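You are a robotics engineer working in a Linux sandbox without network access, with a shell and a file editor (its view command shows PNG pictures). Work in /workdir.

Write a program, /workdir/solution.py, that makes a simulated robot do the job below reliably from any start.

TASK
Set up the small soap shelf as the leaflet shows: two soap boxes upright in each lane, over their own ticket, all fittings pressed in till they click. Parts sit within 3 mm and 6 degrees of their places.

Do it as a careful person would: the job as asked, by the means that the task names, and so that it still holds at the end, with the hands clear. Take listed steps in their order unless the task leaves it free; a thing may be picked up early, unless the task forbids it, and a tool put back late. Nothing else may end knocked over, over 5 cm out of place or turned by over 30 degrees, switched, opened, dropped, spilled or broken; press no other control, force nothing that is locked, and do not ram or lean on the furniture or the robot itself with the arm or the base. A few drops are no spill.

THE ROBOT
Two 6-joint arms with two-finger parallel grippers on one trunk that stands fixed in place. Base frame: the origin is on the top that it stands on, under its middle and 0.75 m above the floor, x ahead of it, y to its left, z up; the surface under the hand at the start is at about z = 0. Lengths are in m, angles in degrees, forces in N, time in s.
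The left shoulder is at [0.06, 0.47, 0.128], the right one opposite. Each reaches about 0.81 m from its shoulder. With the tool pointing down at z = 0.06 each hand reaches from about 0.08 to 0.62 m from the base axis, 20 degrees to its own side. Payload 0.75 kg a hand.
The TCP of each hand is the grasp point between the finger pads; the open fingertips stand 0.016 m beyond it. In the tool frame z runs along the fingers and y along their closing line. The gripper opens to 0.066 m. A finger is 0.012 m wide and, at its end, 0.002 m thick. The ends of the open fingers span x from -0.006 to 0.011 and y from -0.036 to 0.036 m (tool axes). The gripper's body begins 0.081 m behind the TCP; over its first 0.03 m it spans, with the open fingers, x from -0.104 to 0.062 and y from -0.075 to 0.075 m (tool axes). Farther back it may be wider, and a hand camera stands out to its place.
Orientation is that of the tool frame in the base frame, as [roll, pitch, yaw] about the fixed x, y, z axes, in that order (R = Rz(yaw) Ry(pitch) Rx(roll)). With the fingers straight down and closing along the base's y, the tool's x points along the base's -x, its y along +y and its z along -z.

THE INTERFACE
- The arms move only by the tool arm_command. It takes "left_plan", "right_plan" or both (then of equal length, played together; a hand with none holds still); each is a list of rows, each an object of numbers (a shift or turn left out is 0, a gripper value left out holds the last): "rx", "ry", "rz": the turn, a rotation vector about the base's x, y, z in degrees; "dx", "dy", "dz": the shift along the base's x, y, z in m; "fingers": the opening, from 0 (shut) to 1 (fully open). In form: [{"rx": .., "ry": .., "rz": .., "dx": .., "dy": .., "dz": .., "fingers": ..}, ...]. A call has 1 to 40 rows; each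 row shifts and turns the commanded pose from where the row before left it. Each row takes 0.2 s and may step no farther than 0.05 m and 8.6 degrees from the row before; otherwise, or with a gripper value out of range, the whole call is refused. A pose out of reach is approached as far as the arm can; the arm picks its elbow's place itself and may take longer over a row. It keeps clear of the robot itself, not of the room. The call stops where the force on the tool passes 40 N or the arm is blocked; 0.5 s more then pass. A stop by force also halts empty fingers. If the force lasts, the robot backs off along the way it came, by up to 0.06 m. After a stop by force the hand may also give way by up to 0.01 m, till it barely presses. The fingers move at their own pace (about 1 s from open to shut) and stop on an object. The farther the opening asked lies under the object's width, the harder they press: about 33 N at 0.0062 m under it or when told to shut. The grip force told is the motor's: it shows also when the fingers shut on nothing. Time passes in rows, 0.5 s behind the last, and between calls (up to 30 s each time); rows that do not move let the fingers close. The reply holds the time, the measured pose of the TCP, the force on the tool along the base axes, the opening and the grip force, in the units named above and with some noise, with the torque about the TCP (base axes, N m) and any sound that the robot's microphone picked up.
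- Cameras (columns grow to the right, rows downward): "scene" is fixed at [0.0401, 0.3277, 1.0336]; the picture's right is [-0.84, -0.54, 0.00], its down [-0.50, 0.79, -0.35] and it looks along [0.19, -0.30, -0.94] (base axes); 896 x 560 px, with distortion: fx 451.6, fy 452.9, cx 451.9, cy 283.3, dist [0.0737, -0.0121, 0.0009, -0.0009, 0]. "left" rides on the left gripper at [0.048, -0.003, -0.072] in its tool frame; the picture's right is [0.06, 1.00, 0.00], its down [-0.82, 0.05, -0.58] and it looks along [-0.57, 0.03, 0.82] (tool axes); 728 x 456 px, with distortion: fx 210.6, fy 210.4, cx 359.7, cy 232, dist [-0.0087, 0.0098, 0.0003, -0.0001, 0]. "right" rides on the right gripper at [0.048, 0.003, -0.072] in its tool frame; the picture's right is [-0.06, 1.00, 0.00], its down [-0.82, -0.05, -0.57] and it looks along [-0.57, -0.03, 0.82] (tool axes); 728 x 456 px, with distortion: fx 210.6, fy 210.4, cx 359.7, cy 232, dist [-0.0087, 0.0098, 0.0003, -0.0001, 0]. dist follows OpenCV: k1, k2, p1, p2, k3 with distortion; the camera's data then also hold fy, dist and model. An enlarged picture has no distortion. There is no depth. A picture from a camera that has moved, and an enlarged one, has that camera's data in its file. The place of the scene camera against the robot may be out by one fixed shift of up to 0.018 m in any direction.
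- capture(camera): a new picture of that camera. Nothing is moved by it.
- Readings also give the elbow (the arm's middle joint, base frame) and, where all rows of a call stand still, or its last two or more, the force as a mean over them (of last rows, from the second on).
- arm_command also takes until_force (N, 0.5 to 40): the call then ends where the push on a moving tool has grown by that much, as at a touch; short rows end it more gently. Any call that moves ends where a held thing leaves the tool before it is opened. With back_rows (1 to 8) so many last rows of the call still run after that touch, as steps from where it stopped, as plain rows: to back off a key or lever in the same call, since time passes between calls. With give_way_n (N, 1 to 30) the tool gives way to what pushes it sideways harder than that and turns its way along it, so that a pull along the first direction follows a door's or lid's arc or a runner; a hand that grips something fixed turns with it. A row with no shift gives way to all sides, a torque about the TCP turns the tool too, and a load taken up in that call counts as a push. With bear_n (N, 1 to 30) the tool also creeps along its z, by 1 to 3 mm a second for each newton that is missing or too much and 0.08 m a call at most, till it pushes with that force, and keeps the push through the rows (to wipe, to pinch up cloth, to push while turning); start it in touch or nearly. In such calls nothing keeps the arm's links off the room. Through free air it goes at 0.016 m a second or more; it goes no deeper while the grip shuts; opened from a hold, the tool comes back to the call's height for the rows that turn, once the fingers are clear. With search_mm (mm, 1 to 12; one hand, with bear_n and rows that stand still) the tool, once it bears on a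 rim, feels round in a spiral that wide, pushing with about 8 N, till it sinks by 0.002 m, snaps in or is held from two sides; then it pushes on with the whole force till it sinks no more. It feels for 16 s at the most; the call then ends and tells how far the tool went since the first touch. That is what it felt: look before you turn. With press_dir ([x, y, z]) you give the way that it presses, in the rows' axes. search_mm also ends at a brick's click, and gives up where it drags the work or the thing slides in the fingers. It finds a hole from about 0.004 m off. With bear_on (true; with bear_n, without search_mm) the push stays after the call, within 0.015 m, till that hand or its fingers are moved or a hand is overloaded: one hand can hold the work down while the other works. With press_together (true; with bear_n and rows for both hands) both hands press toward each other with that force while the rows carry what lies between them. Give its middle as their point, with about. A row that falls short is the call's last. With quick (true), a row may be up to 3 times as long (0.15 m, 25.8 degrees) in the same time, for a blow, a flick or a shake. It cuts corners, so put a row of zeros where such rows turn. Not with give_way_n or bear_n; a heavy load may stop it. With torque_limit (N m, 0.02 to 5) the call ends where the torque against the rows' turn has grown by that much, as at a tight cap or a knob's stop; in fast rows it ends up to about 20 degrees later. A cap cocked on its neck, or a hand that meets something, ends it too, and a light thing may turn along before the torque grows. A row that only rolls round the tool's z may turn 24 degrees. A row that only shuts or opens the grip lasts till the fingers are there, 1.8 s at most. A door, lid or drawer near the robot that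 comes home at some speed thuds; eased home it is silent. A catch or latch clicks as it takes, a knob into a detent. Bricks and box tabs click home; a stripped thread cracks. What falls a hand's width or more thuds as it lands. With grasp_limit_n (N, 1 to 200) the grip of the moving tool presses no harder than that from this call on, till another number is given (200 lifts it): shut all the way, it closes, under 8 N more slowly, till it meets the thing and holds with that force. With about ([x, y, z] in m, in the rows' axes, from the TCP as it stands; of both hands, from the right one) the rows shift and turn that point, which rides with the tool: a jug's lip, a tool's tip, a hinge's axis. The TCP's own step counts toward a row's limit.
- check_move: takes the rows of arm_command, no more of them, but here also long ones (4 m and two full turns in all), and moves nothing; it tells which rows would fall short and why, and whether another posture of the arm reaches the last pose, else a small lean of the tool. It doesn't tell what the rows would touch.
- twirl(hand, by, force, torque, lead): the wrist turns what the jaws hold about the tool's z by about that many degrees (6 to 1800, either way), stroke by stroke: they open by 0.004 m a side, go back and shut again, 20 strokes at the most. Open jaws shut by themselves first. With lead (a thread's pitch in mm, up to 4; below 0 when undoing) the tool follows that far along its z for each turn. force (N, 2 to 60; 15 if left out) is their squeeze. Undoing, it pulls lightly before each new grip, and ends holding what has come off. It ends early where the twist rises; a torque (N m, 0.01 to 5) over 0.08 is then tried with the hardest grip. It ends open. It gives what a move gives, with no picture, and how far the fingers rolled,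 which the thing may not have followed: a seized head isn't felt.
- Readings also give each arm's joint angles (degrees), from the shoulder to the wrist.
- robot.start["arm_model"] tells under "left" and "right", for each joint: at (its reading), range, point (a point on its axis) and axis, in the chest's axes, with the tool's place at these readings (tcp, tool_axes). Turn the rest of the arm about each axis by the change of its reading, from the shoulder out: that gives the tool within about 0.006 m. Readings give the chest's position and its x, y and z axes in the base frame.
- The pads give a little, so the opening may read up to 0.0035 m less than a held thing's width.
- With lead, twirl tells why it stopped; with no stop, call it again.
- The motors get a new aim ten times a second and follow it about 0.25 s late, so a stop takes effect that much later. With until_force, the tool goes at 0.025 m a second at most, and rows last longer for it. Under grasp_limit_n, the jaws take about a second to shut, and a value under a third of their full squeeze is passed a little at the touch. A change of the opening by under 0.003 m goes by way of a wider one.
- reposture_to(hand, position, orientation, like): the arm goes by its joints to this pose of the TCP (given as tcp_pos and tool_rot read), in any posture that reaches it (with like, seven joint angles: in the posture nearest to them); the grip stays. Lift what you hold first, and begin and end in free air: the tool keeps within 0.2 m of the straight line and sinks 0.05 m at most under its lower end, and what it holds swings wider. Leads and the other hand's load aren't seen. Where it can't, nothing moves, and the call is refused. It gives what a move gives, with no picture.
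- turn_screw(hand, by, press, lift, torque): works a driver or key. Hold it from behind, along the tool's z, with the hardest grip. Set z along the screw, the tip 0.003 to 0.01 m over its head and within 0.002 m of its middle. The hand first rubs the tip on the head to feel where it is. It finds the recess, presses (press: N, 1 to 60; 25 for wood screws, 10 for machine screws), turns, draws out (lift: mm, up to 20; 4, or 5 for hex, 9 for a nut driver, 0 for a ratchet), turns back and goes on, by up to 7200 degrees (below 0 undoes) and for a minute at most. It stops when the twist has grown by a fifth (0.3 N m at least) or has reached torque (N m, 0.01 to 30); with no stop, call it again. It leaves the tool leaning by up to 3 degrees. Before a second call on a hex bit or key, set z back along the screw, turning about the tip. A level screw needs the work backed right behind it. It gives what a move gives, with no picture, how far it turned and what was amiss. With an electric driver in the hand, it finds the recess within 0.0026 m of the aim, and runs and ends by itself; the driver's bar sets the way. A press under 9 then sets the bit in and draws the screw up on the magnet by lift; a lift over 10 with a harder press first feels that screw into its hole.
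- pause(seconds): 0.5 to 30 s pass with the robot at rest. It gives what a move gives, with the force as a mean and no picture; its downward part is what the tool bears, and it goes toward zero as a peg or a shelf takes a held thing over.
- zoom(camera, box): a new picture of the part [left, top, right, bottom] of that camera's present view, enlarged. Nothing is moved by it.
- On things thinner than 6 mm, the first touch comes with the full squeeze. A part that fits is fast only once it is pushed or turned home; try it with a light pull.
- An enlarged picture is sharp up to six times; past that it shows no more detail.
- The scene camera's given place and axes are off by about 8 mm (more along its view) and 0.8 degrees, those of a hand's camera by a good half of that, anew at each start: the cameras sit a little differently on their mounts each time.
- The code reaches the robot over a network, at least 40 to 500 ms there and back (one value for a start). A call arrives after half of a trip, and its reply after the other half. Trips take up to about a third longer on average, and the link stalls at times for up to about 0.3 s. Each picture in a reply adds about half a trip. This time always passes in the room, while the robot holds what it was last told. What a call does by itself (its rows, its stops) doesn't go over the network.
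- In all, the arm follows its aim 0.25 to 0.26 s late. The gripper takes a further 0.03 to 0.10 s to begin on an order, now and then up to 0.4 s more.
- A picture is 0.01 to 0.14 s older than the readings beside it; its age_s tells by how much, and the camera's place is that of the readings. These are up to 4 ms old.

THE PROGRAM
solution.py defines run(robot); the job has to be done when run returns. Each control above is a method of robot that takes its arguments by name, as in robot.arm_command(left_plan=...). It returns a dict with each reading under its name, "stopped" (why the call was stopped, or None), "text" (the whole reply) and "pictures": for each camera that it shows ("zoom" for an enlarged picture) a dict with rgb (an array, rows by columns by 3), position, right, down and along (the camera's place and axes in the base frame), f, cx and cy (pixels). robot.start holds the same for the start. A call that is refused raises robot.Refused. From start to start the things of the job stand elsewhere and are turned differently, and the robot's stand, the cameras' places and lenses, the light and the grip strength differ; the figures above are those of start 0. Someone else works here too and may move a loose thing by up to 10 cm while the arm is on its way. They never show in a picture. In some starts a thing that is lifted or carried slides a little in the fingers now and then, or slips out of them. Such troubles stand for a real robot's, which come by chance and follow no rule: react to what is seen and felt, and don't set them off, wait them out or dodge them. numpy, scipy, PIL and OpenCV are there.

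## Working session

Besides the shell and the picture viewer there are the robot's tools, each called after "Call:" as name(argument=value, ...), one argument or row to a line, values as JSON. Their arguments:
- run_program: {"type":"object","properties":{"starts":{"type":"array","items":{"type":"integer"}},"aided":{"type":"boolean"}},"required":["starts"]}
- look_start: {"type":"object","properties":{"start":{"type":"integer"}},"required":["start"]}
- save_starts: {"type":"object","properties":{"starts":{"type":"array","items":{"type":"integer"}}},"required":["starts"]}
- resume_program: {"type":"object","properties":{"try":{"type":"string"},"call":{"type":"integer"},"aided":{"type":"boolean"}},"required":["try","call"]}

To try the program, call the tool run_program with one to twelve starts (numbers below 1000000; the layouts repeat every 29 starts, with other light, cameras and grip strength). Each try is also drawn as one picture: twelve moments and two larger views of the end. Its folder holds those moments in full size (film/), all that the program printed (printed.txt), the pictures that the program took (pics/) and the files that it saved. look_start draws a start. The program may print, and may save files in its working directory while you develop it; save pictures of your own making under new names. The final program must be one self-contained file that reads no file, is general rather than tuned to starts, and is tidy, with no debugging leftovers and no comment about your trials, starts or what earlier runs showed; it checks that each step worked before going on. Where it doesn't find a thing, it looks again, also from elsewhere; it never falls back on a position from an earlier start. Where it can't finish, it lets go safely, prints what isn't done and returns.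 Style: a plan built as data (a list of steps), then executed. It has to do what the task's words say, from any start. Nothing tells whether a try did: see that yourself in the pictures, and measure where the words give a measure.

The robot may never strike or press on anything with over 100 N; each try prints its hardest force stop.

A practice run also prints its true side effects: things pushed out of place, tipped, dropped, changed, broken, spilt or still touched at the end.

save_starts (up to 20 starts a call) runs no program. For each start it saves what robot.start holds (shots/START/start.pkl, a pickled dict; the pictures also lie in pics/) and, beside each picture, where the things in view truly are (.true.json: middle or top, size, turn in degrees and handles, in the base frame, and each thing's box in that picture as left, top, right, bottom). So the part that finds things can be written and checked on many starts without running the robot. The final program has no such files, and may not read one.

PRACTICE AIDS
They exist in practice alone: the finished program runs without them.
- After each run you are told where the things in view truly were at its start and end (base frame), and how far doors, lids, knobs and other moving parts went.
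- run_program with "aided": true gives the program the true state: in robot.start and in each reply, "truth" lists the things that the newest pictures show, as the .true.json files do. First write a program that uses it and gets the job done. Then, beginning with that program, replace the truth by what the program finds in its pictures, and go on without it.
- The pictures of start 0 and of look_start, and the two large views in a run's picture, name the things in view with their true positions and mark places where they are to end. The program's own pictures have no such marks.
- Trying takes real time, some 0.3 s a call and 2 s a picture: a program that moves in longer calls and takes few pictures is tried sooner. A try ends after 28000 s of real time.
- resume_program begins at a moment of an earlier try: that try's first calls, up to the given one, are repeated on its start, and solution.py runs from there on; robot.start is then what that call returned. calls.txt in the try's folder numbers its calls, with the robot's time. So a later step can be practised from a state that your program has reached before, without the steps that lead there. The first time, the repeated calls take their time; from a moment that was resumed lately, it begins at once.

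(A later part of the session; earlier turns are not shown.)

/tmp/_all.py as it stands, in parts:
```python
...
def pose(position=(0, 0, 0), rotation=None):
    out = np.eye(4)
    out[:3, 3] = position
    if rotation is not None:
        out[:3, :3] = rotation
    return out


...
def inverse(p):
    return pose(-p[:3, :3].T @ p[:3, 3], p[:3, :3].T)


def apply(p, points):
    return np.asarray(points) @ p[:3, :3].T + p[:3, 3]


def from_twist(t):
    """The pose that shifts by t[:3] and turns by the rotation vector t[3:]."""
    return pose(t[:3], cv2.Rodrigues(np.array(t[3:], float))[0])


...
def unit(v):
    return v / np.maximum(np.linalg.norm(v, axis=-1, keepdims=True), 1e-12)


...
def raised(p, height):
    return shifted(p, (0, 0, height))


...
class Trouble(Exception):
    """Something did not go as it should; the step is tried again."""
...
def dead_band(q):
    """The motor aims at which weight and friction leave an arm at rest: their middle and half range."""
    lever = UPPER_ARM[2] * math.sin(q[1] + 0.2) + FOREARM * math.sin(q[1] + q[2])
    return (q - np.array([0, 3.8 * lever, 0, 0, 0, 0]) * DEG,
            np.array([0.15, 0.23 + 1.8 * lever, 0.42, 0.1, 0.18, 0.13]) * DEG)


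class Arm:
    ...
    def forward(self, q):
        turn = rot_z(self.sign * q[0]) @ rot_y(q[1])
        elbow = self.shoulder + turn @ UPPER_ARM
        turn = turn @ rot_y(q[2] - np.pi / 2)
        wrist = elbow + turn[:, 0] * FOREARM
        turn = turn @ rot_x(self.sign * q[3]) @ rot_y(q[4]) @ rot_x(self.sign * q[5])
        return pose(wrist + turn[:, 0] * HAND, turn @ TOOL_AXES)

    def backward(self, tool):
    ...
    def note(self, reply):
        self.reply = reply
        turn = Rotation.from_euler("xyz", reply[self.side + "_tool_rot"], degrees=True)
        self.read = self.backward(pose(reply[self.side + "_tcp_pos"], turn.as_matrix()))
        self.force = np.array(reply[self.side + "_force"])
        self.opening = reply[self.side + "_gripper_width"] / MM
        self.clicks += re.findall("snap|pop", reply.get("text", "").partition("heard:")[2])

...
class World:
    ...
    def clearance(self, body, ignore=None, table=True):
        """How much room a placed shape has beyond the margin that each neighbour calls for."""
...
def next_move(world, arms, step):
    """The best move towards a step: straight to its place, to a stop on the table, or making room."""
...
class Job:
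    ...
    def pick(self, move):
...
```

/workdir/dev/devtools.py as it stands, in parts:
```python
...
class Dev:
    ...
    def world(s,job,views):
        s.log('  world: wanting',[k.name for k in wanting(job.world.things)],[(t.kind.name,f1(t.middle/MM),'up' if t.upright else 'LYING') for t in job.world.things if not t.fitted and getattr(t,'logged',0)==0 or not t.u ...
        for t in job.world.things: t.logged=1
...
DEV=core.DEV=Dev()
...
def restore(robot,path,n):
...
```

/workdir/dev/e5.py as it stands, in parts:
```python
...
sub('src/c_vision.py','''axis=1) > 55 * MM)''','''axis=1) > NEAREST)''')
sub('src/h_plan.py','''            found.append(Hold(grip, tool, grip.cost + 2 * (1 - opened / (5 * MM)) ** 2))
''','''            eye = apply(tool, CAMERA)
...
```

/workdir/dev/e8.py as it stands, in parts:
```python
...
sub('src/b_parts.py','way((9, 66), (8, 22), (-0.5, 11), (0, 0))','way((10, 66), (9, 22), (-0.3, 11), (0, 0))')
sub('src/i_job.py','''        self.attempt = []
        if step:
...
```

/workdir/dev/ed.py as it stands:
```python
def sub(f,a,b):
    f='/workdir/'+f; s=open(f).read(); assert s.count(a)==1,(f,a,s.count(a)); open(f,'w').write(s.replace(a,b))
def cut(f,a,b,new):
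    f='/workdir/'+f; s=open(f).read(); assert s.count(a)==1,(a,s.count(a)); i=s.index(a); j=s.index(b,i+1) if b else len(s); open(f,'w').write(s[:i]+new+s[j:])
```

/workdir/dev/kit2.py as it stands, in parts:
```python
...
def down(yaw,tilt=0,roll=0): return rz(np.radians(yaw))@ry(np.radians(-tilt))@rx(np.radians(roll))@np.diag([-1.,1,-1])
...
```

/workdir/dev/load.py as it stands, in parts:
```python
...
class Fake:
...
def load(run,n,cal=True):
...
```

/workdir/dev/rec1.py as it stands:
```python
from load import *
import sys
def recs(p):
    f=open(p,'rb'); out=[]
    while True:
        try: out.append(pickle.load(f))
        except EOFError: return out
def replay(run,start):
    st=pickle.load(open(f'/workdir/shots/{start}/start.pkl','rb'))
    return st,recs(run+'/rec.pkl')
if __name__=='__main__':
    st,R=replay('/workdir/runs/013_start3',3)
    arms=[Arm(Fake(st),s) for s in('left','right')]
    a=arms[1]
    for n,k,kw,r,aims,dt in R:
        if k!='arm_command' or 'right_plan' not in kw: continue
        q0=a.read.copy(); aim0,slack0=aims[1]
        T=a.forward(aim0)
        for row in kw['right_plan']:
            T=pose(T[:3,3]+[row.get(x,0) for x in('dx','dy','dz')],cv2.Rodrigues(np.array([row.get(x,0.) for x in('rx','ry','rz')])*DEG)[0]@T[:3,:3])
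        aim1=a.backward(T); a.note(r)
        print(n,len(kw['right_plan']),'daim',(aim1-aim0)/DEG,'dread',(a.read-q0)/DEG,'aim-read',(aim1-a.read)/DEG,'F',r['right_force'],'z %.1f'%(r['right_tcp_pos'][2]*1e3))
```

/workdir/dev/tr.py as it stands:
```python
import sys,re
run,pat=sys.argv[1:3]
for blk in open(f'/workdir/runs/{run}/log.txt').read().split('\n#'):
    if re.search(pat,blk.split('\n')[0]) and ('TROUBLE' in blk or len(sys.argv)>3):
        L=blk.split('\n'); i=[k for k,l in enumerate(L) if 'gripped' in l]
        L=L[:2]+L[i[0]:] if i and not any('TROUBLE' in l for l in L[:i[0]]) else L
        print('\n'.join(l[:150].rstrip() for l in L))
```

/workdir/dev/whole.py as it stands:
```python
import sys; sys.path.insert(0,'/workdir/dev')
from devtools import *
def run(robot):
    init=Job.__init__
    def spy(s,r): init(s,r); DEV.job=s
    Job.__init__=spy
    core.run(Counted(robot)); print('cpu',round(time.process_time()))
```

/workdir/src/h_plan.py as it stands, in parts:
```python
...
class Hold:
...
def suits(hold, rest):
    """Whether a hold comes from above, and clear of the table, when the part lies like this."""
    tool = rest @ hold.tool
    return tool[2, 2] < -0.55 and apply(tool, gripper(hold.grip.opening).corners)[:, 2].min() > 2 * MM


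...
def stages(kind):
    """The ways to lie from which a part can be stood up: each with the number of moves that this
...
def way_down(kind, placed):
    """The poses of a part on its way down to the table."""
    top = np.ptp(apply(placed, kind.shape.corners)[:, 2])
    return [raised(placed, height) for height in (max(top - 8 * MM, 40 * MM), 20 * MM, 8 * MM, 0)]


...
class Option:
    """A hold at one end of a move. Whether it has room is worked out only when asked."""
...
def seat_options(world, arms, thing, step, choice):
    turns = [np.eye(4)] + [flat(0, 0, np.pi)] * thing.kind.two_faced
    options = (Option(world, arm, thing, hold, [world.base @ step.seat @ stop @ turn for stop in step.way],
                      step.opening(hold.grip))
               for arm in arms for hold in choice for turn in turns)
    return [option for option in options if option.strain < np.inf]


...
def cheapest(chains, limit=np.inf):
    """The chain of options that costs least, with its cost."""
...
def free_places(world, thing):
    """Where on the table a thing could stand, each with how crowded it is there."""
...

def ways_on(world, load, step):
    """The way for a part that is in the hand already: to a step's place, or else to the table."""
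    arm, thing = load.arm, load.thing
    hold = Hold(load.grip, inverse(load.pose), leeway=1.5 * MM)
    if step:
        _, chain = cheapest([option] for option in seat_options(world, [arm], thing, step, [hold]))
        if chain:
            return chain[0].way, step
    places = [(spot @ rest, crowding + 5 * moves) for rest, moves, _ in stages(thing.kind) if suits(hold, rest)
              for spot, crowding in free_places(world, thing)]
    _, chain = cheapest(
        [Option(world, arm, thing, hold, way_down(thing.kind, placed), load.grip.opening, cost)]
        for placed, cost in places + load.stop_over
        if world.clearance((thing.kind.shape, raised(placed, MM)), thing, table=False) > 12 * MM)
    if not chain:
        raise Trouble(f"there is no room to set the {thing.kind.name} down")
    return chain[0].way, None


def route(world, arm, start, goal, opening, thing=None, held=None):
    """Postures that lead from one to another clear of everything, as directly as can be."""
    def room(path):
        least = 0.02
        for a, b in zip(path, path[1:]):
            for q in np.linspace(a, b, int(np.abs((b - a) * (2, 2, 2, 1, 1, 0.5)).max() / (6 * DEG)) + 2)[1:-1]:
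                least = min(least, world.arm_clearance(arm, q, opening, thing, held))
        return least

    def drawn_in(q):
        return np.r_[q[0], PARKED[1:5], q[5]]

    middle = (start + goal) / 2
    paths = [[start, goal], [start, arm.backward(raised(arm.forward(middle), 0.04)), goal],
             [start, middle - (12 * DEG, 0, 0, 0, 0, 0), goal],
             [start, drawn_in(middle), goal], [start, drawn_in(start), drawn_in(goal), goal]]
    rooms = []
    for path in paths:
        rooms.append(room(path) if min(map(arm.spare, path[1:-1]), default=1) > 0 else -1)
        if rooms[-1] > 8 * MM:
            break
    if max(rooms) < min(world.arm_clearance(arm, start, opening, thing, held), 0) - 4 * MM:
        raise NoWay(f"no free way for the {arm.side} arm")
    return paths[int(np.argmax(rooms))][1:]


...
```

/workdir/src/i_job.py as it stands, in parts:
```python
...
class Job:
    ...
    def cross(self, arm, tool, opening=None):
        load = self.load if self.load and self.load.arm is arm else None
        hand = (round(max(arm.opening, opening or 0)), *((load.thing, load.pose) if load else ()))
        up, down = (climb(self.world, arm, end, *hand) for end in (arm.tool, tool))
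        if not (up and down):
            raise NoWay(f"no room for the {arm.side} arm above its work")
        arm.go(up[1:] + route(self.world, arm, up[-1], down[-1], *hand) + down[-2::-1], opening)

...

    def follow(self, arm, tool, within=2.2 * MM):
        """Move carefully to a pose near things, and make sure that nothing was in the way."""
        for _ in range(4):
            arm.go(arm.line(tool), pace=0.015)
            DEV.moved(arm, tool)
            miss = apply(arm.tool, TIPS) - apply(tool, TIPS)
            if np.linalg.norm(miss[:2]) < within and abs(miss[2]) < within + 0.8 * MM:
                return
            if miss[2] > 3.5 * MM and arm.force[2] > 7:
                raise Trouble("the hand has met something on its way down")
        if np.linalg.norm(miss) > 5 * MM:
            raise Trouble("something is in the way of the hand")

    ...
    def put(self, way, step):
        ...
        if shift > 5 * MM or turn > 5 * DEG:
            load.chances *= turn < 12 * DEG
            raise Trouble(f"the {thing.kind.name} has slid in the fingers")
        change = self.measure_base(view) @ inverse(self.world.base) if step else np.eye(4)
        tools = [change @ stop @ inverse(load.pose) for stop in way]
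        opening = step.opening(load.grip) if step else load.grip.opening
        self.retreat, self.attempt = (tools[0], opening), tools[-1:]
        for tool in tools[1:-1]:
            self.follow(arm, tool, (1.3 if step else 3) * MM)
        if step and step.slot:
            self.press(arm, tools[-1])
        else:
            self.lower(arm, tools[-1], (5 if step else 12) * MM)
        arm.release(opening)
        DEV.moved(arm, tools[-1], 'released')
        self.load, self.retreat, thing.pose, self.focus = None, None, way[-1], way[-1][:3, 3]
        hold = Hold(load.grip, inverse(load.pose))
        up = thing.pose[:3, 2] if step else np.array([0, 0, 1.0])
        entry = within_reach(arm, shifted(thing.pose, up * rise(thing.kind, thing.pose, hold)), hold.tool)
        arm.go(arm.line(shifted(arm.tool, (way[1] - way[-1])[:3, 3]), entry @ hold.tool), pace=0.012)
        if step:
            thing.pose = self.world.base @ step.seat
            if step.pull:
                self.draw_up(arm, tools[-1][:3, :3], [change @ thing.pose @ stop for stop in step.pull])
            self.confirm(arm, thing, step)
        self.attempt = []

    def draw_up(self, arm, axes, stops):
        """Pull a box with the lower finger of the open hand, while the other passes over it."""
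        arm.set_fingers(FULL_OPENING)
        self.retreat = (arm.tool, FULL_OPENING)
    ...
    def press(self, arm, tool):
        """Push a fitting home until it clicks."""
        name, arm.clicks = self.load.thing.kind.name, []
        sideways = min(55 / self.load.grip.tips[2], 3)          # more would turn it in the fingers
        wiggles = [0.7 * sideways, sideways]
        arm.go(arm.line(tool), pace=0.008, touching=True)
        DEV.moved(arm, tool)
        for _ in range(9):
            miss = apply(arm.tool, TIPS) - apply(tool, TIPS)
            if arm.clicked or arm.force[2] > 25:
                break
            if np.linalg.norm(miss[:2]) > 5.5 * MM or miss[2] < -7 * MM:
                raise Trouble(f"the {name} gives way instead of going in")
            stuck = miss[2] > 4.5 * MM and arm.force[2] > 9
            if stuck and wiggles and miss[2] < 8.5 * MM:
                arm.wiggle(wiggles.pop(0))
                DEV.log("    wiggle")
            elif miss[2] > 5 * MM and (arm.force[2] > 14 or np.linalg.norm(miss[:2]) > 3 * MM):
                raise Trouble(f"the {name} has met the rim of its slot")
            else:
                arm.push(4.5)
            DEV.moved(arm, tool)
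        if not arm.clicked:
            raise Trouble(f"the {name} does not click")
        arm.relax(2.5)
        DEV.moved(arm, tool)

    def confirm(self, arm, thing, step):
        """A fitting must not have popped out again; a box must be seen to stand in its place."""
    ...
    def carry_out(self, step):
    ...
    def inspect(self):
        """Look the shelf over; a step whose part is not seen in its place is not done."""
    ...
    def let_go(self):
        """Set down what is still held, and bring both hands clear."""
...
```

```bash
cd /workdir/dev; cat > t73.py <<'E'
from w import *
st=pickle.load(open('/workdir/shots/0/start.pkl','rb'))
def events(run):
    R=recs(run+'/rec.pkl'); out={}
    for side in('left','right'):
        a=Arm(Fake(st),side); prev=None; ev=[]
        for n,k,kw,r,aims,dt in R:
            if k!='arm_command' or side+'_plan' not in kw or not aims: continue
            q0=a.read.copy(); aim0=aims[side=='right'][0]; T=a.forward(aim0); A=[aim0]
            for row in kw[side+'_plan']:
                T=pose(T[:3,3]+[row.get(x,0) for x in('dx','dy','dz')],cv2.Rodrigues(np.array([row.get(x,0.) for x in('rx','ry','rz')])*DEG)[0]@T[:3,:3]); A.append(a.backward(T))
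            a.note(r); dq=a.read-q0; da=A[-1]-aim0; A=np.array(A)
            mono=(np.abs(np.diff(A,axis=0)).sum(0)-np.abs(da))<.02*DEG
            free=abs(a.force[2])<4.5 and not r['stopped']
            cur=(np.sign(dq)*(np.abs(dq)>.1*DEG)*mono*free)
            if prev is not None and np.abs(dq).max()<8*DEG:
                m0,h0=dead_band(q0); m1,h1=dead_band(a.read)
                ev.append((n,prev,cur,(da-(m1-m0))*cur,h0+h1,a.read,a.opening,dq))
            prev=cur
        out[side]=ev
    return out
if __name__=='__main__':
  for run in sorted(glob.glob('../runs/037_*'))+sorted(glob.glob('../runs/032_*')):
    for side,ev in events(run).items():
        o=[]
        for j in(0,1,2,4):
            x=np.array([e[3][j]/e[4][j] for e in ev if e[1][j]*e[2][j]<0]); y=np.array([e[3][j]/DEG for e in ev if e[1][j]*e[2][j]>0])
            o.append(f'j{j} rev {np.median(x):.2f}±{x.std():.2f}({len(x)}) same {y.mean():.2f}±{y.std():.2f}' if len(x) and len(y) else f'j{j} -')
        print(run[8:],side[0],' | '.join(o))
E
python3 t73.py
```

```text
037_start36 l j0 rev 0.57±0.52(19) same -0.12±0.13 | j1 rev 0.99±0.08(3) same -0.01±0.20 | j2 rev 0.96±0.43(15) same -0.02±0.28 | j4 rev 0.91±0.90(21) same -0.00±0.28
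037_start36 r j0 rev 0.69±0.54(15) same -0.03±0.15 | j1 rev 0.45±0.54(4) same -0.03±0.18 | j2 rev 0.97±0.43(25) same 0.01±0.32 | j4 rev 0.72±0.89(18) same -0.02±0.26
037_start39 l j0 rev 0.72±0.42(16) same -0.13±0.09 | j1 rev 0.54±0.43(7) same -0.06±0.23 | j2 rev 0.89±0.57(13) same -0.02±0.37 | j4 rev 0.24±1.47(18) same -0.01±0.40
037_start39 r j0 rev 0.60±0.55(19) same -0.04±0.11 | j1 rev 1.06±0.53(7) same -0.07±0.22 | j2 rev 0.54±0.53(21) same -0.09±0.39 | j4 rev 0.45±1.00(25) same -0.09±0.34
037_start40 l j0 rev 0.50±0.41(28) same -0.09±0.11 | j1 rev 1.00±0.09(6) same -0.02±0.22 | j2 rev 1.02±0.34(15) same 0.04±0.22 | j4 rev 1.16±0.92(16) same 0.02±0.26
037_start40 r j0 rev 0.80±0.39(13) same -0.02±0.13 | j1 rev 0.92±0.06(4) same -0.08±0.22 | j2 rev 0.56±0.40(15) same 0.05±0.39 | j4 rev 0.07±0.64(15) same 0.04±0.33
037_start42 l j0 rev 0.50±0.47(30) same -0.11±0.17 | j1 rev 1.08±0.12(4) same -0.05±0.32 | j2 rev 0.77±0.62(32) same -0.02±0.28 | j4 rev 0.58±1.10(36) same -0.02±0.29
037_start42 r j0 rev 0.66±0.41(18) same -0.04±0.16 | j1 rev 0.87±0.16(3) same -0.08±0.23 | j2 rev 0.80±0.62(18) same -0.08±0.30 | j4 rev 0.69±1.23(21) same -0.06±0.36
037_start43 l j0 rev 0.65±0.31(27) same -0.11±0.13 | j1 rev 0.38±0.49(4) same -0.05±0.22 | j2 rev 1.01±0.43(20) same -0.05±0.27 | j4 rev 0.99±0.91(21) same -0.04±0.26
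037_start43 r j0 rev 0.62±0.40(11) same -0.07±0.11 | j1 rev 0.88±0.51(6) same -0.06±0.21 | j2 rev 0.83±0.75(16) same -0.06±0.43 | j4 rev 0.68±0.95(16) same -0.10±0.32
037_start45 l j0 rev 0.73±0.29(23) same -0.11±0.10 | j1 rev 1.03±0.34(3) same -0.05±0.26 | j2 rev 0.99±0.39(15) same 0.00±0.34 | j4 rev 0.82±1.02(24) same 0.00±0.32
037_start45 r j0 rev 0.79±0.33(7) same 0.01±0.14 | j1 rev 1.01±0.12(3) same -0.10±0.23 | j2 rev 0.79±0.56(20) same -0.06±0.39 | j4 rev 0.70±0.89(13) same -0.07±0.32
037_start47 l j0 rev 0.80±0.43(16) same -0.08±0.11 | j1 rev 1.15±0.14(5) same -0.03±0.33 | j2 rev 0.87±0.22(23) same 0.00±0.27 | j4 rev 0.96±0.68(27) same -0.01±0.27
037_start47 r j0 rev 0.91±0.23(9) same -0.01±0.09 | j1 rev 0.41±0.49(4) same -0.08±0.17 | j2 rev 0.86±0.48(12) same -0.05±0.34 | j4 rev 1.16±0.95(12) same -0.06±0.32
037_start48 l j0 rev 0.65±0.43(14) same -0.02±0.13 | j1 rev 1.05±0.05(2) same -0.08±0.24 | j2 rev 0.73±0.77(14) same -0.09±0.46 | j4 rev 0.76±1.11(19) same -0.03±0.34
037_start48 r j0 rev 1.28±0.29(5) same -0.03±0.08 | j1 rev 0.93±0.08(8) same -0.07±0.17 | j2 rev 1.14±0.50(9) same -0.03±0.28 | j4 rev 1.06±0.91(11) same -0.05±0.28
032_start11 l j0 rev 0.50±0.45(29) same -0.05±0.17 | j1 rev 1.01±0.17(4) same -0.05±0.20 | j2 rev 1.10±0.45(24) same -0.05±0.32 | j4 rev 0.50±0.85(34) same -0.04±0.31
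032_start11 r j0 rev 0.88±0.32(10) same -0.09±0.09 | j1 rev 0.75±0.48(6) same -0.14±0.21 | j2 rev 0.96±0.67(15) same 0.04±0.44 | j4 rev 1.19±1.22(17) same -0.00±0.32
032_start12 l j0 rev 0.53±0.27(18) same -0.07±0.11 | j1 rev 0.97±0.03(4) same -0.03±0.17 | j2 rev 0.97±0.22(12) same 0.05±0.32 | j4 rev 0.68±0.71(24) same 0.01±0.31
032_start12 r j0 rev 0.69±0.24(11) same -0.01±0.09 | j1 rev -0.06±0.01(4) same -0.02±0.17 | j2 rev 0.87±0.50(14) same 0.03±0.37 | j4 rev 0.71±0.77(16) same 0.00±0.33
032_start14 l j0 rev 0.25±0.61(18) same -0.16±0.15 | j1 rev 1.12±0.13(6) same -0.11±0.24 | j2 rev 0.69±0.65(18) same -0.06±0.31 | j4 rev 0.43±0.99(27) same -0.05±0.35
032_start14 r j0 rev 0.82±0.33(8) same -0.01±0.13 | j1 rev 0.91±0.00(1) same -0.09±0.24 | j2 rev 0.82±0.80(9) same -0.03±0.40 | j4 rev 0.69±1.06(16) same -0.05±0.37
032_start15 l j0 rev 0.74±0.54(9) same -0.06±0.18 | j1 - | j2 rev 0.89±0.16(10) same 0.03±0.24 | j4 rev 0.58±0.44(12) same 0.02±0.27
032_start15 r j0 rev 0.78±0.72(6) same -0.03±0.09 | j1 rev 1.13±0.00(1) same -0.05±0.18 | j2 rev 0.97±0.17(5) same -0.03±0.25 | j4 rev 1.22±0.59(9) same -0.03±0.24
```

```bash
cd /workdir/dev; grep -n "def unit" -A4 ../src/a_geometry.py; grep -n "def from_twist" -A5 ../src/a_geometry.py;  grep -n "def rests" -B1 -A22 ../src/a_geometry.py; python3 tr.py 037_start45 ticket | head -60
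```

```text
87:def unit(v):
88-    return v / np.maximum(np.linalg.norm(v, axis=-1, keepdims=True), 1e-12)
89-
90-
91-def shifted(p, shift):
53:def from_twist(t):
54-    """The pose that shifts by t[:3] and turns by the rotation vector t[3:]."""
55-    return pose(t[:3], cv2.Rodrigues(np.array(t[3:], float))[0])
56-
57-
58-def to_twist(p):
187-    @functools.cached_property
188:    def rests(self):
189-        """The poses in which it can lie on the table, the upright one first."""
190-        low, high = self.corners.min(0), self.corners.max(0)
191-        cells = np.stack(np.meshgrid(*(np.arange(a + MM / 2, b, MM) for a, b in zip(low, high))), -1)
192-        cells = cells.reshape(-1, 3)
193-        centre = cells[self.distance(cells) < 0].mean(0)
194-        hull, found = Solid(self.corners / MM), []
195-        for down, offset in sorted(zip(hull.normals, hull.offsets), key=lambda face: face[0][2]):
196-            height = -offset - down @ centre
197-            across = unit(np.cross(down, np.eye(3)[np.abs(down).argmin()]))
198-            axes = np.array([across, np.cross(across, down), -down])
199-            foot = centre + down * height + np.array(arc((0, 0), 0.2 * height, 0, 315, 8)) @ axes[:2]
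200-            if hull.distance(foot).max() < 0.05 * MM:
201-                found.append(pose(-axes @ (centre + down * height), axes) if found else np.eye(4))
202-        return found
203-
204-    def outline(self, eye):
205-        """Points on the silhouette seen from eye, and the outward direction at each."""
206-        sight = eye - self.samples[:, :3]
207-        rim = (self.samples[:, 6:9] * sight).sum(1) * (self.samples[:, 9:12] * sight).sum(1) < 0
208-        point, along, na, nb, rounding = np.split(self.samples[rim], (3, 6, 9, 12), axis=1)
209-        out = unit(np.cross(along, sight[rim]))
210-        out *= np.sign((out * (na + nb)).sum(1))[:, None]
21 call 507 t=844 the lavender ticket at -84, -64.7 mm on the base left RELAY to [180.0 300.0 0.0] from [497.3 21.4 15.5] tips (15, 0, 5) slant 15/15
  seen 0.92 101 [0.2 -0.9 -0.2 -0.1 -0.1 0.8] | true-mine [0.8 -1.7 0.7] yaw 0.4 tilt 0 vs 0.2
  gripped 15.0 of 16 F 33.5
  held 0.48 40 [4.9 0.3 -13.4 0.7 -15.1 0.3] open 15.0 | true-mine [-1.0 -2.0 -2.6] yaw 2.0 tilt 37 vs 15.2
  TROUBLE at call 518: the lavender ticket has slid in the fingers; open 15.0 tips [172.8 288.1 44.2]
  held 0.94 78 [2.1 0.0 -1.7 0.4 -17.3 1.5] open 15.0 | true-mine [1.5 -1.5 0.2] yaw 0.6 tilt 22 vs 17.4
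  TROUBLE at call 521: the lavender ticket has slid in the fingers; open 15.0 tips [172.9 289.3 53.5]
  TROUBLE at call 522: there is no room to set the lavender ticket down; open 14.9 tips [173.1 288.7 53.1]
  TROUBLE at call 523: there is no room to set the lavender ticket down; open 14.9 tips [173.3 288.8 53.1]
  TROUBLE at call 524: there is no room to set the lavender ticket down; open 14.9 tips [173.3 288.9 53.0]
  TROUBLE at call 525: there is no room to set the lavender ticket down; open 14.9 tips [173.3 289.1 53.0]
  TROUBLE at call 526: there is no room to set the lavender ticket down; open 14.9 tips [173.3 289.3 52.7]
  TROUBLE at call 527: there is no room to set the lavender ticket down; open 14.9 tips [173.3 289.4 52.7]
  TROUBLE at call 528: there is no room to set the lavender ticket down; open 14.9 tips [173.3 289.4 52.7]
  TROUBLE at call 529: there is no room to set the lavender ticket down; open 14.9 tips [173.3 289.3 52.6]
```

```bash
cd /workdir/dev; python3 - <<'E'
from ed import *
cut('src/h_plan.py','''def ways_on(''','''def route(''','''def tipped_for(hold, kind, rest, angle):
    """A way to lie, tipped up on an edge so that the fingers point more steeply down."""
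    axis = unit(np.cross((rest @ hold.tool)[:3, 2], (0, 0, -1)))
    placed = from_twist(np.r_[0, 0, 0, axis * angle]) @ rest
    return raised(placed, -apply(placed, kind.shape.corners)[:, 2].min())


def ways_on(world, load, step):
    """The way for a part that is in the hand already: to a step's place, or else to the table.

    If it sits so crookedly that it cannot be laid flat, it is set down on an edge."""
    arm, thing, kind = load.arm, load.thing, load.thing.kind
    hold = Hold(load.grip, inverse(load.pose), leeway=1.5 * MM)
    if step:
        _, chain = cheapest([option] for option in seat_options(world, [arm], thing, step, [hold]))
        if chain:
            return chain[0].way, step
    for angle in np.arange(0, 70, 10) * DEG:
        rests = [(tipped_for(hold, kind, rest, angle), moves) for rest, moves, _ in stages(kind)]
        places = [(spot @ rest, crowding + 5 * moves) for rest, moves in rests if suits(hold, rest)
                  for spot, crowding in free_places(world, thing)]
        _, chain = cheapest(
            [Option(world, arm, thing, hold, way_down(kind, placed), load.grip.opening, cost)]
            for placed, cost in places + load.stop_over
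            if world.clearance((kind.shape, raised(placed, MM)), thing, table=False) > 12 * MM)
        if chain:
            return chain[0].way, None
    raise Trouble(f"there is no room to set the {kind.name} down")


''')
sub('src/i_job.py','''            self.confirm(arm, thing, step)
        self.attempt = []
''','''            self.confirm(arm, thing, step)
        self.attempt = []
        if max(rest[2, :3] @ thing.pose[2, :3] for rest in thing.kind.shape.rests) < math.cos(5 * DEG):
            self.world.things.remove(thing)
            raise Trouble(f"the {thing.kind.name} had to be set down on an edge")
''')
sub('src/i_job.py','''    def follow(self, arm, tool, within=2.2 * MM):
        """Move carefully to a pose near things, and make sure that nothing was in the way."""
''','''    def follow(self, arm, tool, within, under=0.0):
        """Move carefully to a pose near things, or a little under it, and make sure that nothing was in the way."""
''')
sub('src/i_job.py','''within and abs(miss[2]) < within + 0.8 * MM:''','''within and abs(miss[2] + under / 2) < within + 0.8 * MM + under / 2:''')
sub('src/i_job.py','''self.follow(arm, tool, (1.3 if step else 3) * MM)''','''self.follow(arm, tool, (1.3 if step else 3) * MM, 1.4 * MM)''')
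sub('src/i_job.py','''        name, arm.clicks = self.load.thing.kind.name, []
''','''        name, arm.clicks = self.load.thing.kind.name, []
        enough = 17 if self.load.thing.kind in TICKETS.values() else 9      # a ticket is a tight fit
''')
sub('src/i_job.py','''arm.force[2] > 9
''','''arm.force[2] > enough
''')
sub('src/i_job.py','''(arm.force[2] > 14 or''','''(arm.force[2] > enough + 5 or''')
E
cat > ../solution.py <<'E'
import sys; sys.path.insert(0,'/workdir/dev')
from w import *
def run(robot):
    job=restore(robot,'/workdir/runs/037_start45/state507.pkl',507)
    for step in PLAN:
        if step not in job.done: job.carry_out(step)
    job.inspect(); job.let_go(); print(len(job.done))
E
```

```text
(no output)
```

Call:
resume_program(
  try="037_start45",
  call=507,
  aided=true,
)

```text
start 45: the program ran to its end; ended at 1100 s after 105 calls; force stops 0; side effects: none; picture: runs/041_start45/film.png
truly, at the start (base frame, m): slotted shelf base middle [0.368, 0.023, 0.011], turned -88.0 degrees; lavender soap box middle [0.51, -0.284, 0.026], turned 54.0 degrees; lavender soap box middle [0.21, 0.033, 0.026], turned -57.0 degrees; olive soap box middle [0.125, -0.123, 0.026], turned -41.0 degrees; olive soap box middle [0.242, -0.318, 0.026], turned 100.0 degrees; orange soap box middle [0.227, -0.117, 0.026], turned 50.0 degrees; orange soap box middle [0.411, -0.381, 0.026], turned 114.0 degrees; lane divider middle [0.17, 0.162, 0.023], turned -127.0 degrees; lane divider middle [0.436, 0.292, 0.023], turned 85.0 degrees; lane divider middle [0.291, 0.503, 0.023], turned -38.0 degrees; lane divider middle [0.518, 0.535, 0.023], turned -102.0 degrees; front fence middle [0.338, 0.381, 0.014], turned -115.0 degrees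; back stop middle [0.226, 0.369, 0.028], turned -155.0 degrees; lavender price ticket middle [0.499, 0.023, 0.016], turned 112.0 degrees; front fence middle [0.565, 0.316, 0.014], turned 128.0 degrees; back stop middle [0.505, 0.178, 0.028], turned -70.0 degrees
truly, at the end (base frame, m): slotted shelf base middle [0.368, 0.023, 0.011], turned -89.0 degrees; lavender soap box middle [0.381, 0.108, 0.047], turned 91.0 degrees; lavender soap box middle [0.347, 0.105, 0.047], turned -88.0 degrees; olive soap box middle [0.349, 0.023, 0.047], turned -89.0 degrees; olive soap box middle [0.381, 0.021, 0.047], turned -89.0 degrees; orange soap box middle [0.352, -0.061, 0.047], turned 91.0 degrees; orange soap box middle [0.384, -0.061, 0.047], turned 90.0 degrees; lane divider middle [0.383, -0.018, 0.037], turned 92.0 degrees; lane divider middle [0.379, 0.15, 0.037], turned 92.0 degrees; lane divider middle [0.386, -0.102, 0.037], turned -89.0 degrees; lane divider middle [0.381, 0.066, 0.037], turned -88.0 degrees; front fence middle [0.332, 0.022, 0.028], turned 92.0 degrees; back stop middle [0.411, 0.108, 0.042], turned -89.0 degrees; lavender price ticket middle [0.301, 0.106, 0.029], turned -88.0 degrees; front fence middle [0.335, -0.062, 0.028], turned 91.0 degrees; back stop middle [0.413, 0.024, 0.042], turned -88.0 degrees
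At the lavender ticket at -84, -64.7 mm on the base: the lavender ticket has slid in the fingers.
20
```

```bash
cd /workdir; python3 dev/tr.py 041_start45 'ticket' all | grep -v "^    at" | head -40
```

```text
#1 call 507 t=873 the lavender ticket at -84, -64.7 mm on the base left RELAY to [180.0 300.0 0.0] from [497.3 21.4 15.5] tips (15, 0, 5) slant 15/15
  seen 0.92 101 [0.3 -0.9 -0.2 -0.1 -0.1 0.9] | true-mine [0.8 -1.7 0.7] yaw 0.3 tilt 0 vs 0.2
  gripped 15.1 of 16 F 33.0
  held 0.80 66 [3.1 0.1 -8.4 1.1 -17.8 1.0] open 15.0 | true-mine [0.9 -0.9 -1.3] yaw 0.6 tilt 21 vs 18.2
  TROUBLE at call 518: the lavender ticket has slid in the fingers; open 15.0 tips [171.8 287.9 42.3]
  held 0.83 68 [0.2 0.5 -0.4 0.8 -1.4 0.0] open 15.0 | true-mine [1.1 -1.8 -1.2] yaw 1.3 tilt 3 vs 1.7
2 call 528 t=944 the lavender ticket at -84, -64.7 mm on the base left final from [180.0 300.0 15.5] tips (0, 1, 12) slant 0/0
  seen 0.86 105 [-1.0 -0.8 0.1 0.8 -0.2 -0.4] | true-mine [1.7 -0.6 0.4] yaw 0.6 tilt 0 vs 0.8
  gripped 52.8 of 54 F 32.5
  held 0.88 46 [-0.2 -0.5 -0.5 -0.5 0.0 0.1] open 52.8 | true-mine [0.8 0.1 0.6] yaw 1.0 tilt 0 vs 0.2
  base 0.78 336 [0.0 -0.6 0.0 -0.1 -0.1 -0.1]
    >> call 543 arm_command  : snap
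3 call 546 t=905 the olive ticket at 0, -64.7 mm on the base right final from [470.1 -184.8 15.5] tips (0, 1, 12) slant 0/0
  seen 0.74 113 [-0.3 1.5 -0.2 0.2 -0.0 -0.6] | far
  gripped 52.8 of 54 F 32.6
  held 0.97 71 [-0.0 -0.5 -0.2 -0.5 -0.0 0.1] open 52.8 | true-mine [0.1 -0.4 0.4] yaw 1.1 tilt 1 vs 1.0
  base 0.70 329 [0.4 -0.2 -0.4 -0.1 -0.1 0.0]
    >> call 562 arm_command  : snap
4 call 565 t=1004 the orange ticket at 84, -64.7 mm on the base right final from [602.5 -250.2 15.5] tips (0, 1, 12) slant 10/10
  seen 0.95 145 [-0.1 -0.5 -0.1 0.1 -0.1 0.2] | far
  gripped 52.8 of 54 F 32.6
  held 0.71 63 [-0.1 0.9 -0.6 -0.4 0.0 -0.3] open 52.8 | far
  base 0.70 523 [0.2 -0.3 -0.6 -0.1 -0.1 0.1]
    >> call 582 arm_command  : snap
```

```bash
cd /workdir; cat > solution.py <<'E'
import sys; sys.path.insert(0,'/workdir/dev')
from w import *
def run(robot):
    job=restore(robot,'/workdir/runs/037_start45/state507.pkl',507)
    old=core.tipped_for; core.tipped_for=lambda h,k,r,a: old(h,k,r,a+30*DEG)
    step=[s for s in PLAN if s not in job.done][0]
    move=next_move(job.world,job.arms,step); DEV.move(job,step,move); job.pick(move); job.load.stop_over=[]; job.load.chances=0
    job.carry_out(step)
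    job.let_go(); print(len(job.done))
E
```

```text
(no output)
```

Call:
resume_program(
  try="037_start45",
  call=507,
  aided=true,
)

```text
start 45: the program ran to its end; ended at 1002 s after 50 calls; force stops 0; side effects: none; picture: runs/042_start45/film.png
truly, at the start (base frame, m): slotted shelf base middle [0.368, 0.023, 0.011], turned -88.0 degrees; lavender soap box middle [0.51, -0.284, 0.026], turned 54.0 degrees; lavender soap box middle [0.21, 0.033, 0.026], turned -57.0 degrees; olive soap box middle [0.125, -0.123, 0.026], turned -41.0 degrees; olive soap box middle [0.242, -0.318, 0.026], turned 100.0 degrees; orange soap box middle [0.227, -0.117, 0.026], turned 50.0 degrees; orange soap box middle [0.411, -0.381, 0.026], turned 114.0 degrees; lane divider middle [0.17, 0.162, 0.023], turned -127.0 degrees; lane divider middle [0.436, 0.292, 0.023], turned 85.0 degrees; lane divider middle [0.291, 0.503, 0.023], turned -38.0 degrees; lane divider middle [0.518, 0.535, 0.023], turned -102.0 degrees; front fence middle [0.338, 0.381, 0.014], turned -115.0 degrees; back stop middle [0.226, 0.369, 0.028], turned -155.0 degrees; lavender price ticket middle [0.499, 0.023, 0.016], turned 112.0 degrees; front fence middle [0.565, 0.316, 0.014], turned 128.0 degrees; back stop middle [0.505, 0.178, 0.028], turned -70.0 degrees
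truly, at the end (base frame, m): slotted shelf base middle [0.368, 0.023, 0.011], turned -89.0 degrees; lavender soap box middle [0.381, 0.108, 0.047], turned 91.0 degrees; lavender soap box middle [0.347, 0.105, 0.047], turned -88.0 degrees; olive soap box middle [0.349, 0.023, 0.047], turned -89.0 degrees; olive soap box middle [0.381, 0.021, 0.047], turned -89.0 degrees; orange soap box middle [0.352, -0.061, 0.047], turned 91.0 degrees; orange soap box middle [0.384, -0.061, 0.047], turned 90.0 degrees; lane divider middle [0.383, -0.018, 0.037], turned 92.0 degrees; lane divider middle [0.379, 0.15, 0.037], turned 92.0 degrees; lane divider middle [0.386, -0.102, 0.037], turned -89.0 degrees; lane divider middle [0.381, 0.066, 0.037], turned -88.0 degrees; front fence middle [0.332, 0.022, 0.028], turned 92.0 degrees; back stop middle [0.411, 0.108, 0.042], turned -89.0 degrees; lavender price ticket middle [0.301, 0.106, 0.03], turned -89.0 degrees; front fence middle [0.335, -0.062, 0.028], turned 91.0 degrees; back stop middle [0.413, 0.024, 0.042], turned -88.0 degrees
At the lavender ticket at -84, -64.7 mm on the base: the lavender ticket had to be set down on an edge.
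17
```

```bash
cd /workdir; cut -c1-170 runs/042_start45/log.txt | head -50
```

```text
#1 call 507 t=873 the lavender ticket at -84, -64.7 mm on the base left RELAY to [180.0 300.0 0.0] from [497.3 21.4 15.5] tips (15, 0, 5) slant 15/15
  seen 0.91 100 [0.3 -0.8 -0.3 -0.1 -0.1 0.8] | true-mine [0.8 -1.7 0.7] yaw 0.4 tilt 0 vs 0.2
    at [-0.8 0.5 1.8] [0.3 -0.1 0.1] F [-1.2 -2.4 0.9] 
    at [0.3 0.7 3.6] [0.0 -0.2 0.4] F [1.9 1.8 2.6] 
    at [-0.1 -0.3 -1.7] [-0.2 0.2 -0.0] F [-1.7 -1.4 0.8] 
    at [0.8 0.7 1.7] [-0.0 0.0 -0.1] F [1.2 -0.0 1.8] 
  gripped 15.1 of 16 F 33.3
  held 0.88 71 [-0.2 0.8 -1.9 1.5 -1.8 -0.2] open 15.0 | true-mine [0.9 -2.5 -1.0] yaw -0.0 tilt 32 vs 31.6
    at [0.3 0.9 -1.4] [0.2 0.2 0.2] F [1.2 -0.3 3.9] 
    at [-0.0 0.7 -0.7] [0.2 0.2 0.3] F [-0.1 -0.6 2.7] 
    at [0.3 0.5 -0.4] [-0.0 -0.3 0.2] F [-1.0 -0.3 6.3] 
    at [0.6 0.7 -0.9] [-0.0 -0.5 0.2] F [2.4 1.0 8.4] 
    at [0.6 0.8 -0.9] [-0.0 -0.5 0.2] F [-0.2 1.1 7.2] 
    at [0.7 0.6 -0.9] [-0.2 -0.6 0.2] F [-1.1 -1.4 -0.9] released
  TROUBLE at call 526: the lavender ticket had to be set down on an edge; open 32.0 tips [184.2 251.4 71.6]
  world: wanting [] [('lavender ticket', '[178.6 264.3 15.5]', 'up')]
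#2 call 536 t=967 the lavender ticket at -84, -64.7 mm on the base left final from [178.6 264.3 15.5] tips (0, 1, 12) slant 0/0
  seen 0.91 111 [0.4 -0.9 0.0 0.6 0.2 2.6] | true-mine [0.2 -1.9 0.5] yaw 0.6 tilt 0 vs 0.6
    at [-0.2 -0.8 1.7] [-0.2 0.1 -0.3] F [0.8 0.6 2.9] 
    at [0.3 -0.7 0.3] [0.2 0.1 0.2] F [0.2 0.8 2.6] 
    at [-0.2 1.1 0.8] [-0.0 -0.3 0.1] F [1.2 0.2 2.1] 
  gripped 52.8 of 54 F 32.9
  held 1.00 55 [-0.1 -0.8 -0.1 -0.6 0.1 -0.2] open 52.8 | true-mine [0.4 0.6 0.7] yaw 0.3 tilt 1 vs 0.5
  base 0.72 304 [0.3 -0.7 0.0 -0.2 -0.2 -0.1]
    at [0.4 -0.6 1.1] [0.1 0.2 -0.1] F [0.3 0.8 2.1] 
    at [-0.6 0.6 0.4] [0.0 -0.1 0.3] F [0.8 1.1 2.4] 
    at [-0.2 0.2 4.3] [0.2 -0.4 -0.0] F [-1.6 -0.4 7.5] 
    at [-0.2 0.3 3.0] [0.4 -0.2 -0.4] F [0.6 0.7 9.6] 
    >> call 551 arm_command  : snap
    at [0.1 0.1 -0.6] [0.2 0.0 -0.3] F [1.1 1.4 11.1] 
    at [0.1 0.1 -0.6] [0.2 0.0 -0.3] F [-2.6 0.3 4.7] 
    at [0.3 -0.2 -0.6] [0.2 0.0 -0.3] F [-0.2 -0.5 -1.3] released
```

```bash
cd /workdir; cat solution.py; ls runs | tail -5; diff -r /tmp/src_037 src | head -150
```

```text
import sys; sys.path.insert(0,'/workdir/dev')
from w import *
def run(robot):
    job=restore(robot,'/workdir/runs/037_start45/state507.pkl',507)
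    old=core.tipped_for; core.tipped_for=lambda h,k,r,a: old(h,k,r,a+30*DEG)
    step=[s for s in PLAN if s not in job.done][0]
    move=next_move(job.world,job.arms,step); DEV.move(job,step,move); job.pick(move); job.load.stop_over=[]; job.load.chances=0
    job.carry_out(step)
    job.let_go(); print(len(job.done))
037_start48
039_start40
040_start36
041_start45
042_start45
diff -r /tmp/src_037/d_arm.py src/d_arm.py
61,62c61,63
<         self.given_mount = flat(0, 0, 0.06 * self.sign) @ pose(CAMERA, rot_z(np.pi / 2) @ rot_x(-35.1 * DEG))
<         self.mount, self.offsets = self.given_mount, np.zeros(6)
---
>         self.usual_mount = flat(0, 0, 0.06 * self.sign) @ pose(CAMERA, rot_z(np.pi / 2) @ rot_x(-35.1 * DEG))
>         self.mount, self.offsets = self.usual_mount, np.zeros(6)
>         self.mounts_told = []       # how far from the usual one each picture has it, by the noisy readings
143c144,146
<         view.read = self.read = self.backward(view.pose @ inverse(self.given_mount))
---
>         self.mounts_told.append(to_twist(inverse(self.forward(self.read) @ self.usual_mount) @ view.pose))
>         told = self.usual_mount @ from_twist(np.median(self.mounts_told, 0))
>         view.read = self.read = self.backward(view.pose @ inverse(told))
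152c155
<         grow = 5.0 if self.mount is self.given_mount else 1.5
---
>         grow = 5.0 if self.mount is self.usual_mount else 1.5
diff -r /tmp/src_037/e_base.py src/e_base.py
50c50
<     scale = np.r_[np.tile([3 * DEG] * 6 + [3 * MM] * 3 + [0.5 * DEG] * 3, 2), 0.1, 0.1, 0.5]
---
>     scale = np.r_[np.tile([3 * DEG] * 6 + [3 * MM, 4 * MM, 7 * MM] + [0.5 * DEG] * 3, 2), 0.1, 0.1, 0.5]
55c55
<             arm.offsets, arm.mount = own[:6], arm.given_mount @ from_twist(own[6:])
---
>             arm.offsets, arm.mount = own[:6], arm.usual_mount @ from_twist(own[6:])
diff -r /tmp/src_037/h_plan.py src/h_plan.py
316a317,323
> def tipped_for(hold, kind, rest, angle):
>     """A way to lie, tipped up on an edge so that the fingers point more steeply down."""
>     axis = unit(np.cross((rest @ hold.tool)[:3, 2], (0, 0, -1)))
>     placed = from_twist(np.r_[0, 0, 0, axis * angle]) @ rest
>     return raised(placed, -apply(placed, kind.shape.corners)[:, 2].min())
> 
> 
318,319c325,328
<     """The way for a part that is in the hand already: to a step's place, or else to the table."""
<     arm, thing = load.arm, load.thing
---
>     """The way for a part that is in the hand already: to a step's place, or else to the table.
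> 
>     If it sits so crookedly that it cannot be laid flat, it is set down on an edge."""
>     arm, thing, kind = load.arm, load.thing, load.thing.kind
325,333c334,344
<     places = [(spot @ rest, crowding + 5 * moves) for rest, moves, _ in stages(thing.kind) if suits(hold, rest)
<               for spot, crowding in free_places(world, thing)]
<     _, chain = cheapest(
<         [Option(world, arm, thing, hold, way_down(thing.kind, placed), load.grip.opening, cost)]
<         for placed, cost in places + load.stop_over
<         if world.clearance((thing.kind.shape, raised(placed, MM)), thing, table=False) > 12 * MM)
<     if not chain:
<         raise Trouble(f"there is no room to set the {thing.kind.name} down")
<     return chain[0].way, None
---
>     for angle in np.arange(0, 70, 10) * DEG:
>         rests = [(tipped_for(hold, kind, rest, angle), moves) for rest, moves, _ in stages(kind)]
>         places = [(spot @ rest, crowding + 5 * moves) for rest, moves in rests if suits(hold, rest)
>                   for spot, crowding in free_places(world, thing)]
>         _, chain = cheapest(
>             [Option(world, arm, thing, hold, way_down(kind, placed), load.grip.opening, cost)]
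>             for placed, cost in places + load.stop_over
>             if world.clearance((kind.shape, raised(placed, MM)), thing, table=False) > 12 * MM)
>         if chain:
>             return chain[0].way, None
>     raise Trouble(f"there is no room to set the {kind.name} down")
diff -r /tmp/src_037/i_job.py src/i_job.py
199,200c199,200
<     def follow(self, arm, tool, within=2.2 * MM):
<         """Move carefully to a pose near things, and make sure that nothing was in the way."""
---
>     def follow(self, arm, tool, within, under=0.0):
>         """Move carefully to a pose near things, or a little under it, and make sure that nothing was in the way."""
205c205
<             if np.linalg.norm(miss[:2]) < within and abs(miss[2]) < within + 0.8 * MM:
---
>             if np.linalg.norm(miss[:2]) < within and abs(miss[2] + under / 2) < within + 0.8 * MM + under / 2:
268c268
<             self.follow(arm, tool, (1.3 if step else 3) * MM)
---
>             self.follow(arm, tool, (1.3 if step else 3) * MM, 1.4 * MM)
285a286,288
>         if max(rest[2, :3] @ thing.pose[2, :3] for rest in thing.kind.shape.rests) < math.cos(5 * DEG):
>             self.world.things.remove(thing)
>             raise Trouble(f"the {thing.kind.name} had to be set down on an edge")
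317a321
>         enough = 17 if self.load.thing.kind in TICKETS.values() else 9      # a ticket is a tight fit
328c332
<             stuck = miss[2] > 4.5 * MM and arm.force[2] > 9
---
>             stuck = miss[2] > 4.5 * MM and arm.force[2] > enough
332c336
<             elif miss[2] > 5 * MM and (arm.force[2] > 14 or np.linalg.norm(miss[:2]) > 3 * MM):
---
>             elif miss[2] > 5 * MM and (arm.force[2] > enough + 5 or np.linalg.norm(miss[:2]) > 3 * MM):
```

```bash
cd /workdir; cp dev/whole.py solution.py; cp -r src /tmp/src_043; cat dev/fin.py; df -h /workdir | tail -1
```

```text
from rec1 import *
from devtools import f1
def final(run):
    "last known true place of each thing against its seat"
    seats={}; base=None
    for n,k,kw,r,aims,dt in recs(run+'/rec.pkl'):
        T=r.get('truth') or []
        T=T['things'] if isinstance(T,dict) else T
        for t in T:
            if 'base' in t['name']: base=flat(*t['centre'][:2],t['yaw']*DEG)
        if base is None: continue
        for t in T:
            p=apply(inverse(base),t['centre'])/MM
            c=[(np.linalg.norm(p-s.place-s.kind.shape.middle/MM),i) for i,s in enumerate(PLAN) if s.kind.name.split()[-1] in t['name'] and (s.kind.colour not in LANES or s.kind.colour in t['name'])]
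            if c and min(c)[0]<14:
                i=min(c)[1]; seats[i]=(n,p-PLAN[i].place-PLAN[i].kind.shape.middle/MM,(t['yaw']-yaw_of(base)/DEG+90)%(180 if PLAN[i].kind.two_faced else 360)-90,t['tilt'])
    return seats
if __name__=='__main__':
  for run in sys.argv[1:]:
    S=final(run); print(run[-12:],'boxes',' '.join(f1(S[i][1])+'%.0f'%S[i][2] for i in range(7,13) if i in S),'| odd',[(i,n,f1(d),round(y),t) for i,(n,d,y,t) in S.items() if not 7<=i<13 and (np.abs(d).max()>1.4 or abs(y)>2 or t>2)],'unseen',[i for i in range(19) if i not in S])
/dev/vda        252G  5.8G   76G   8% /
```

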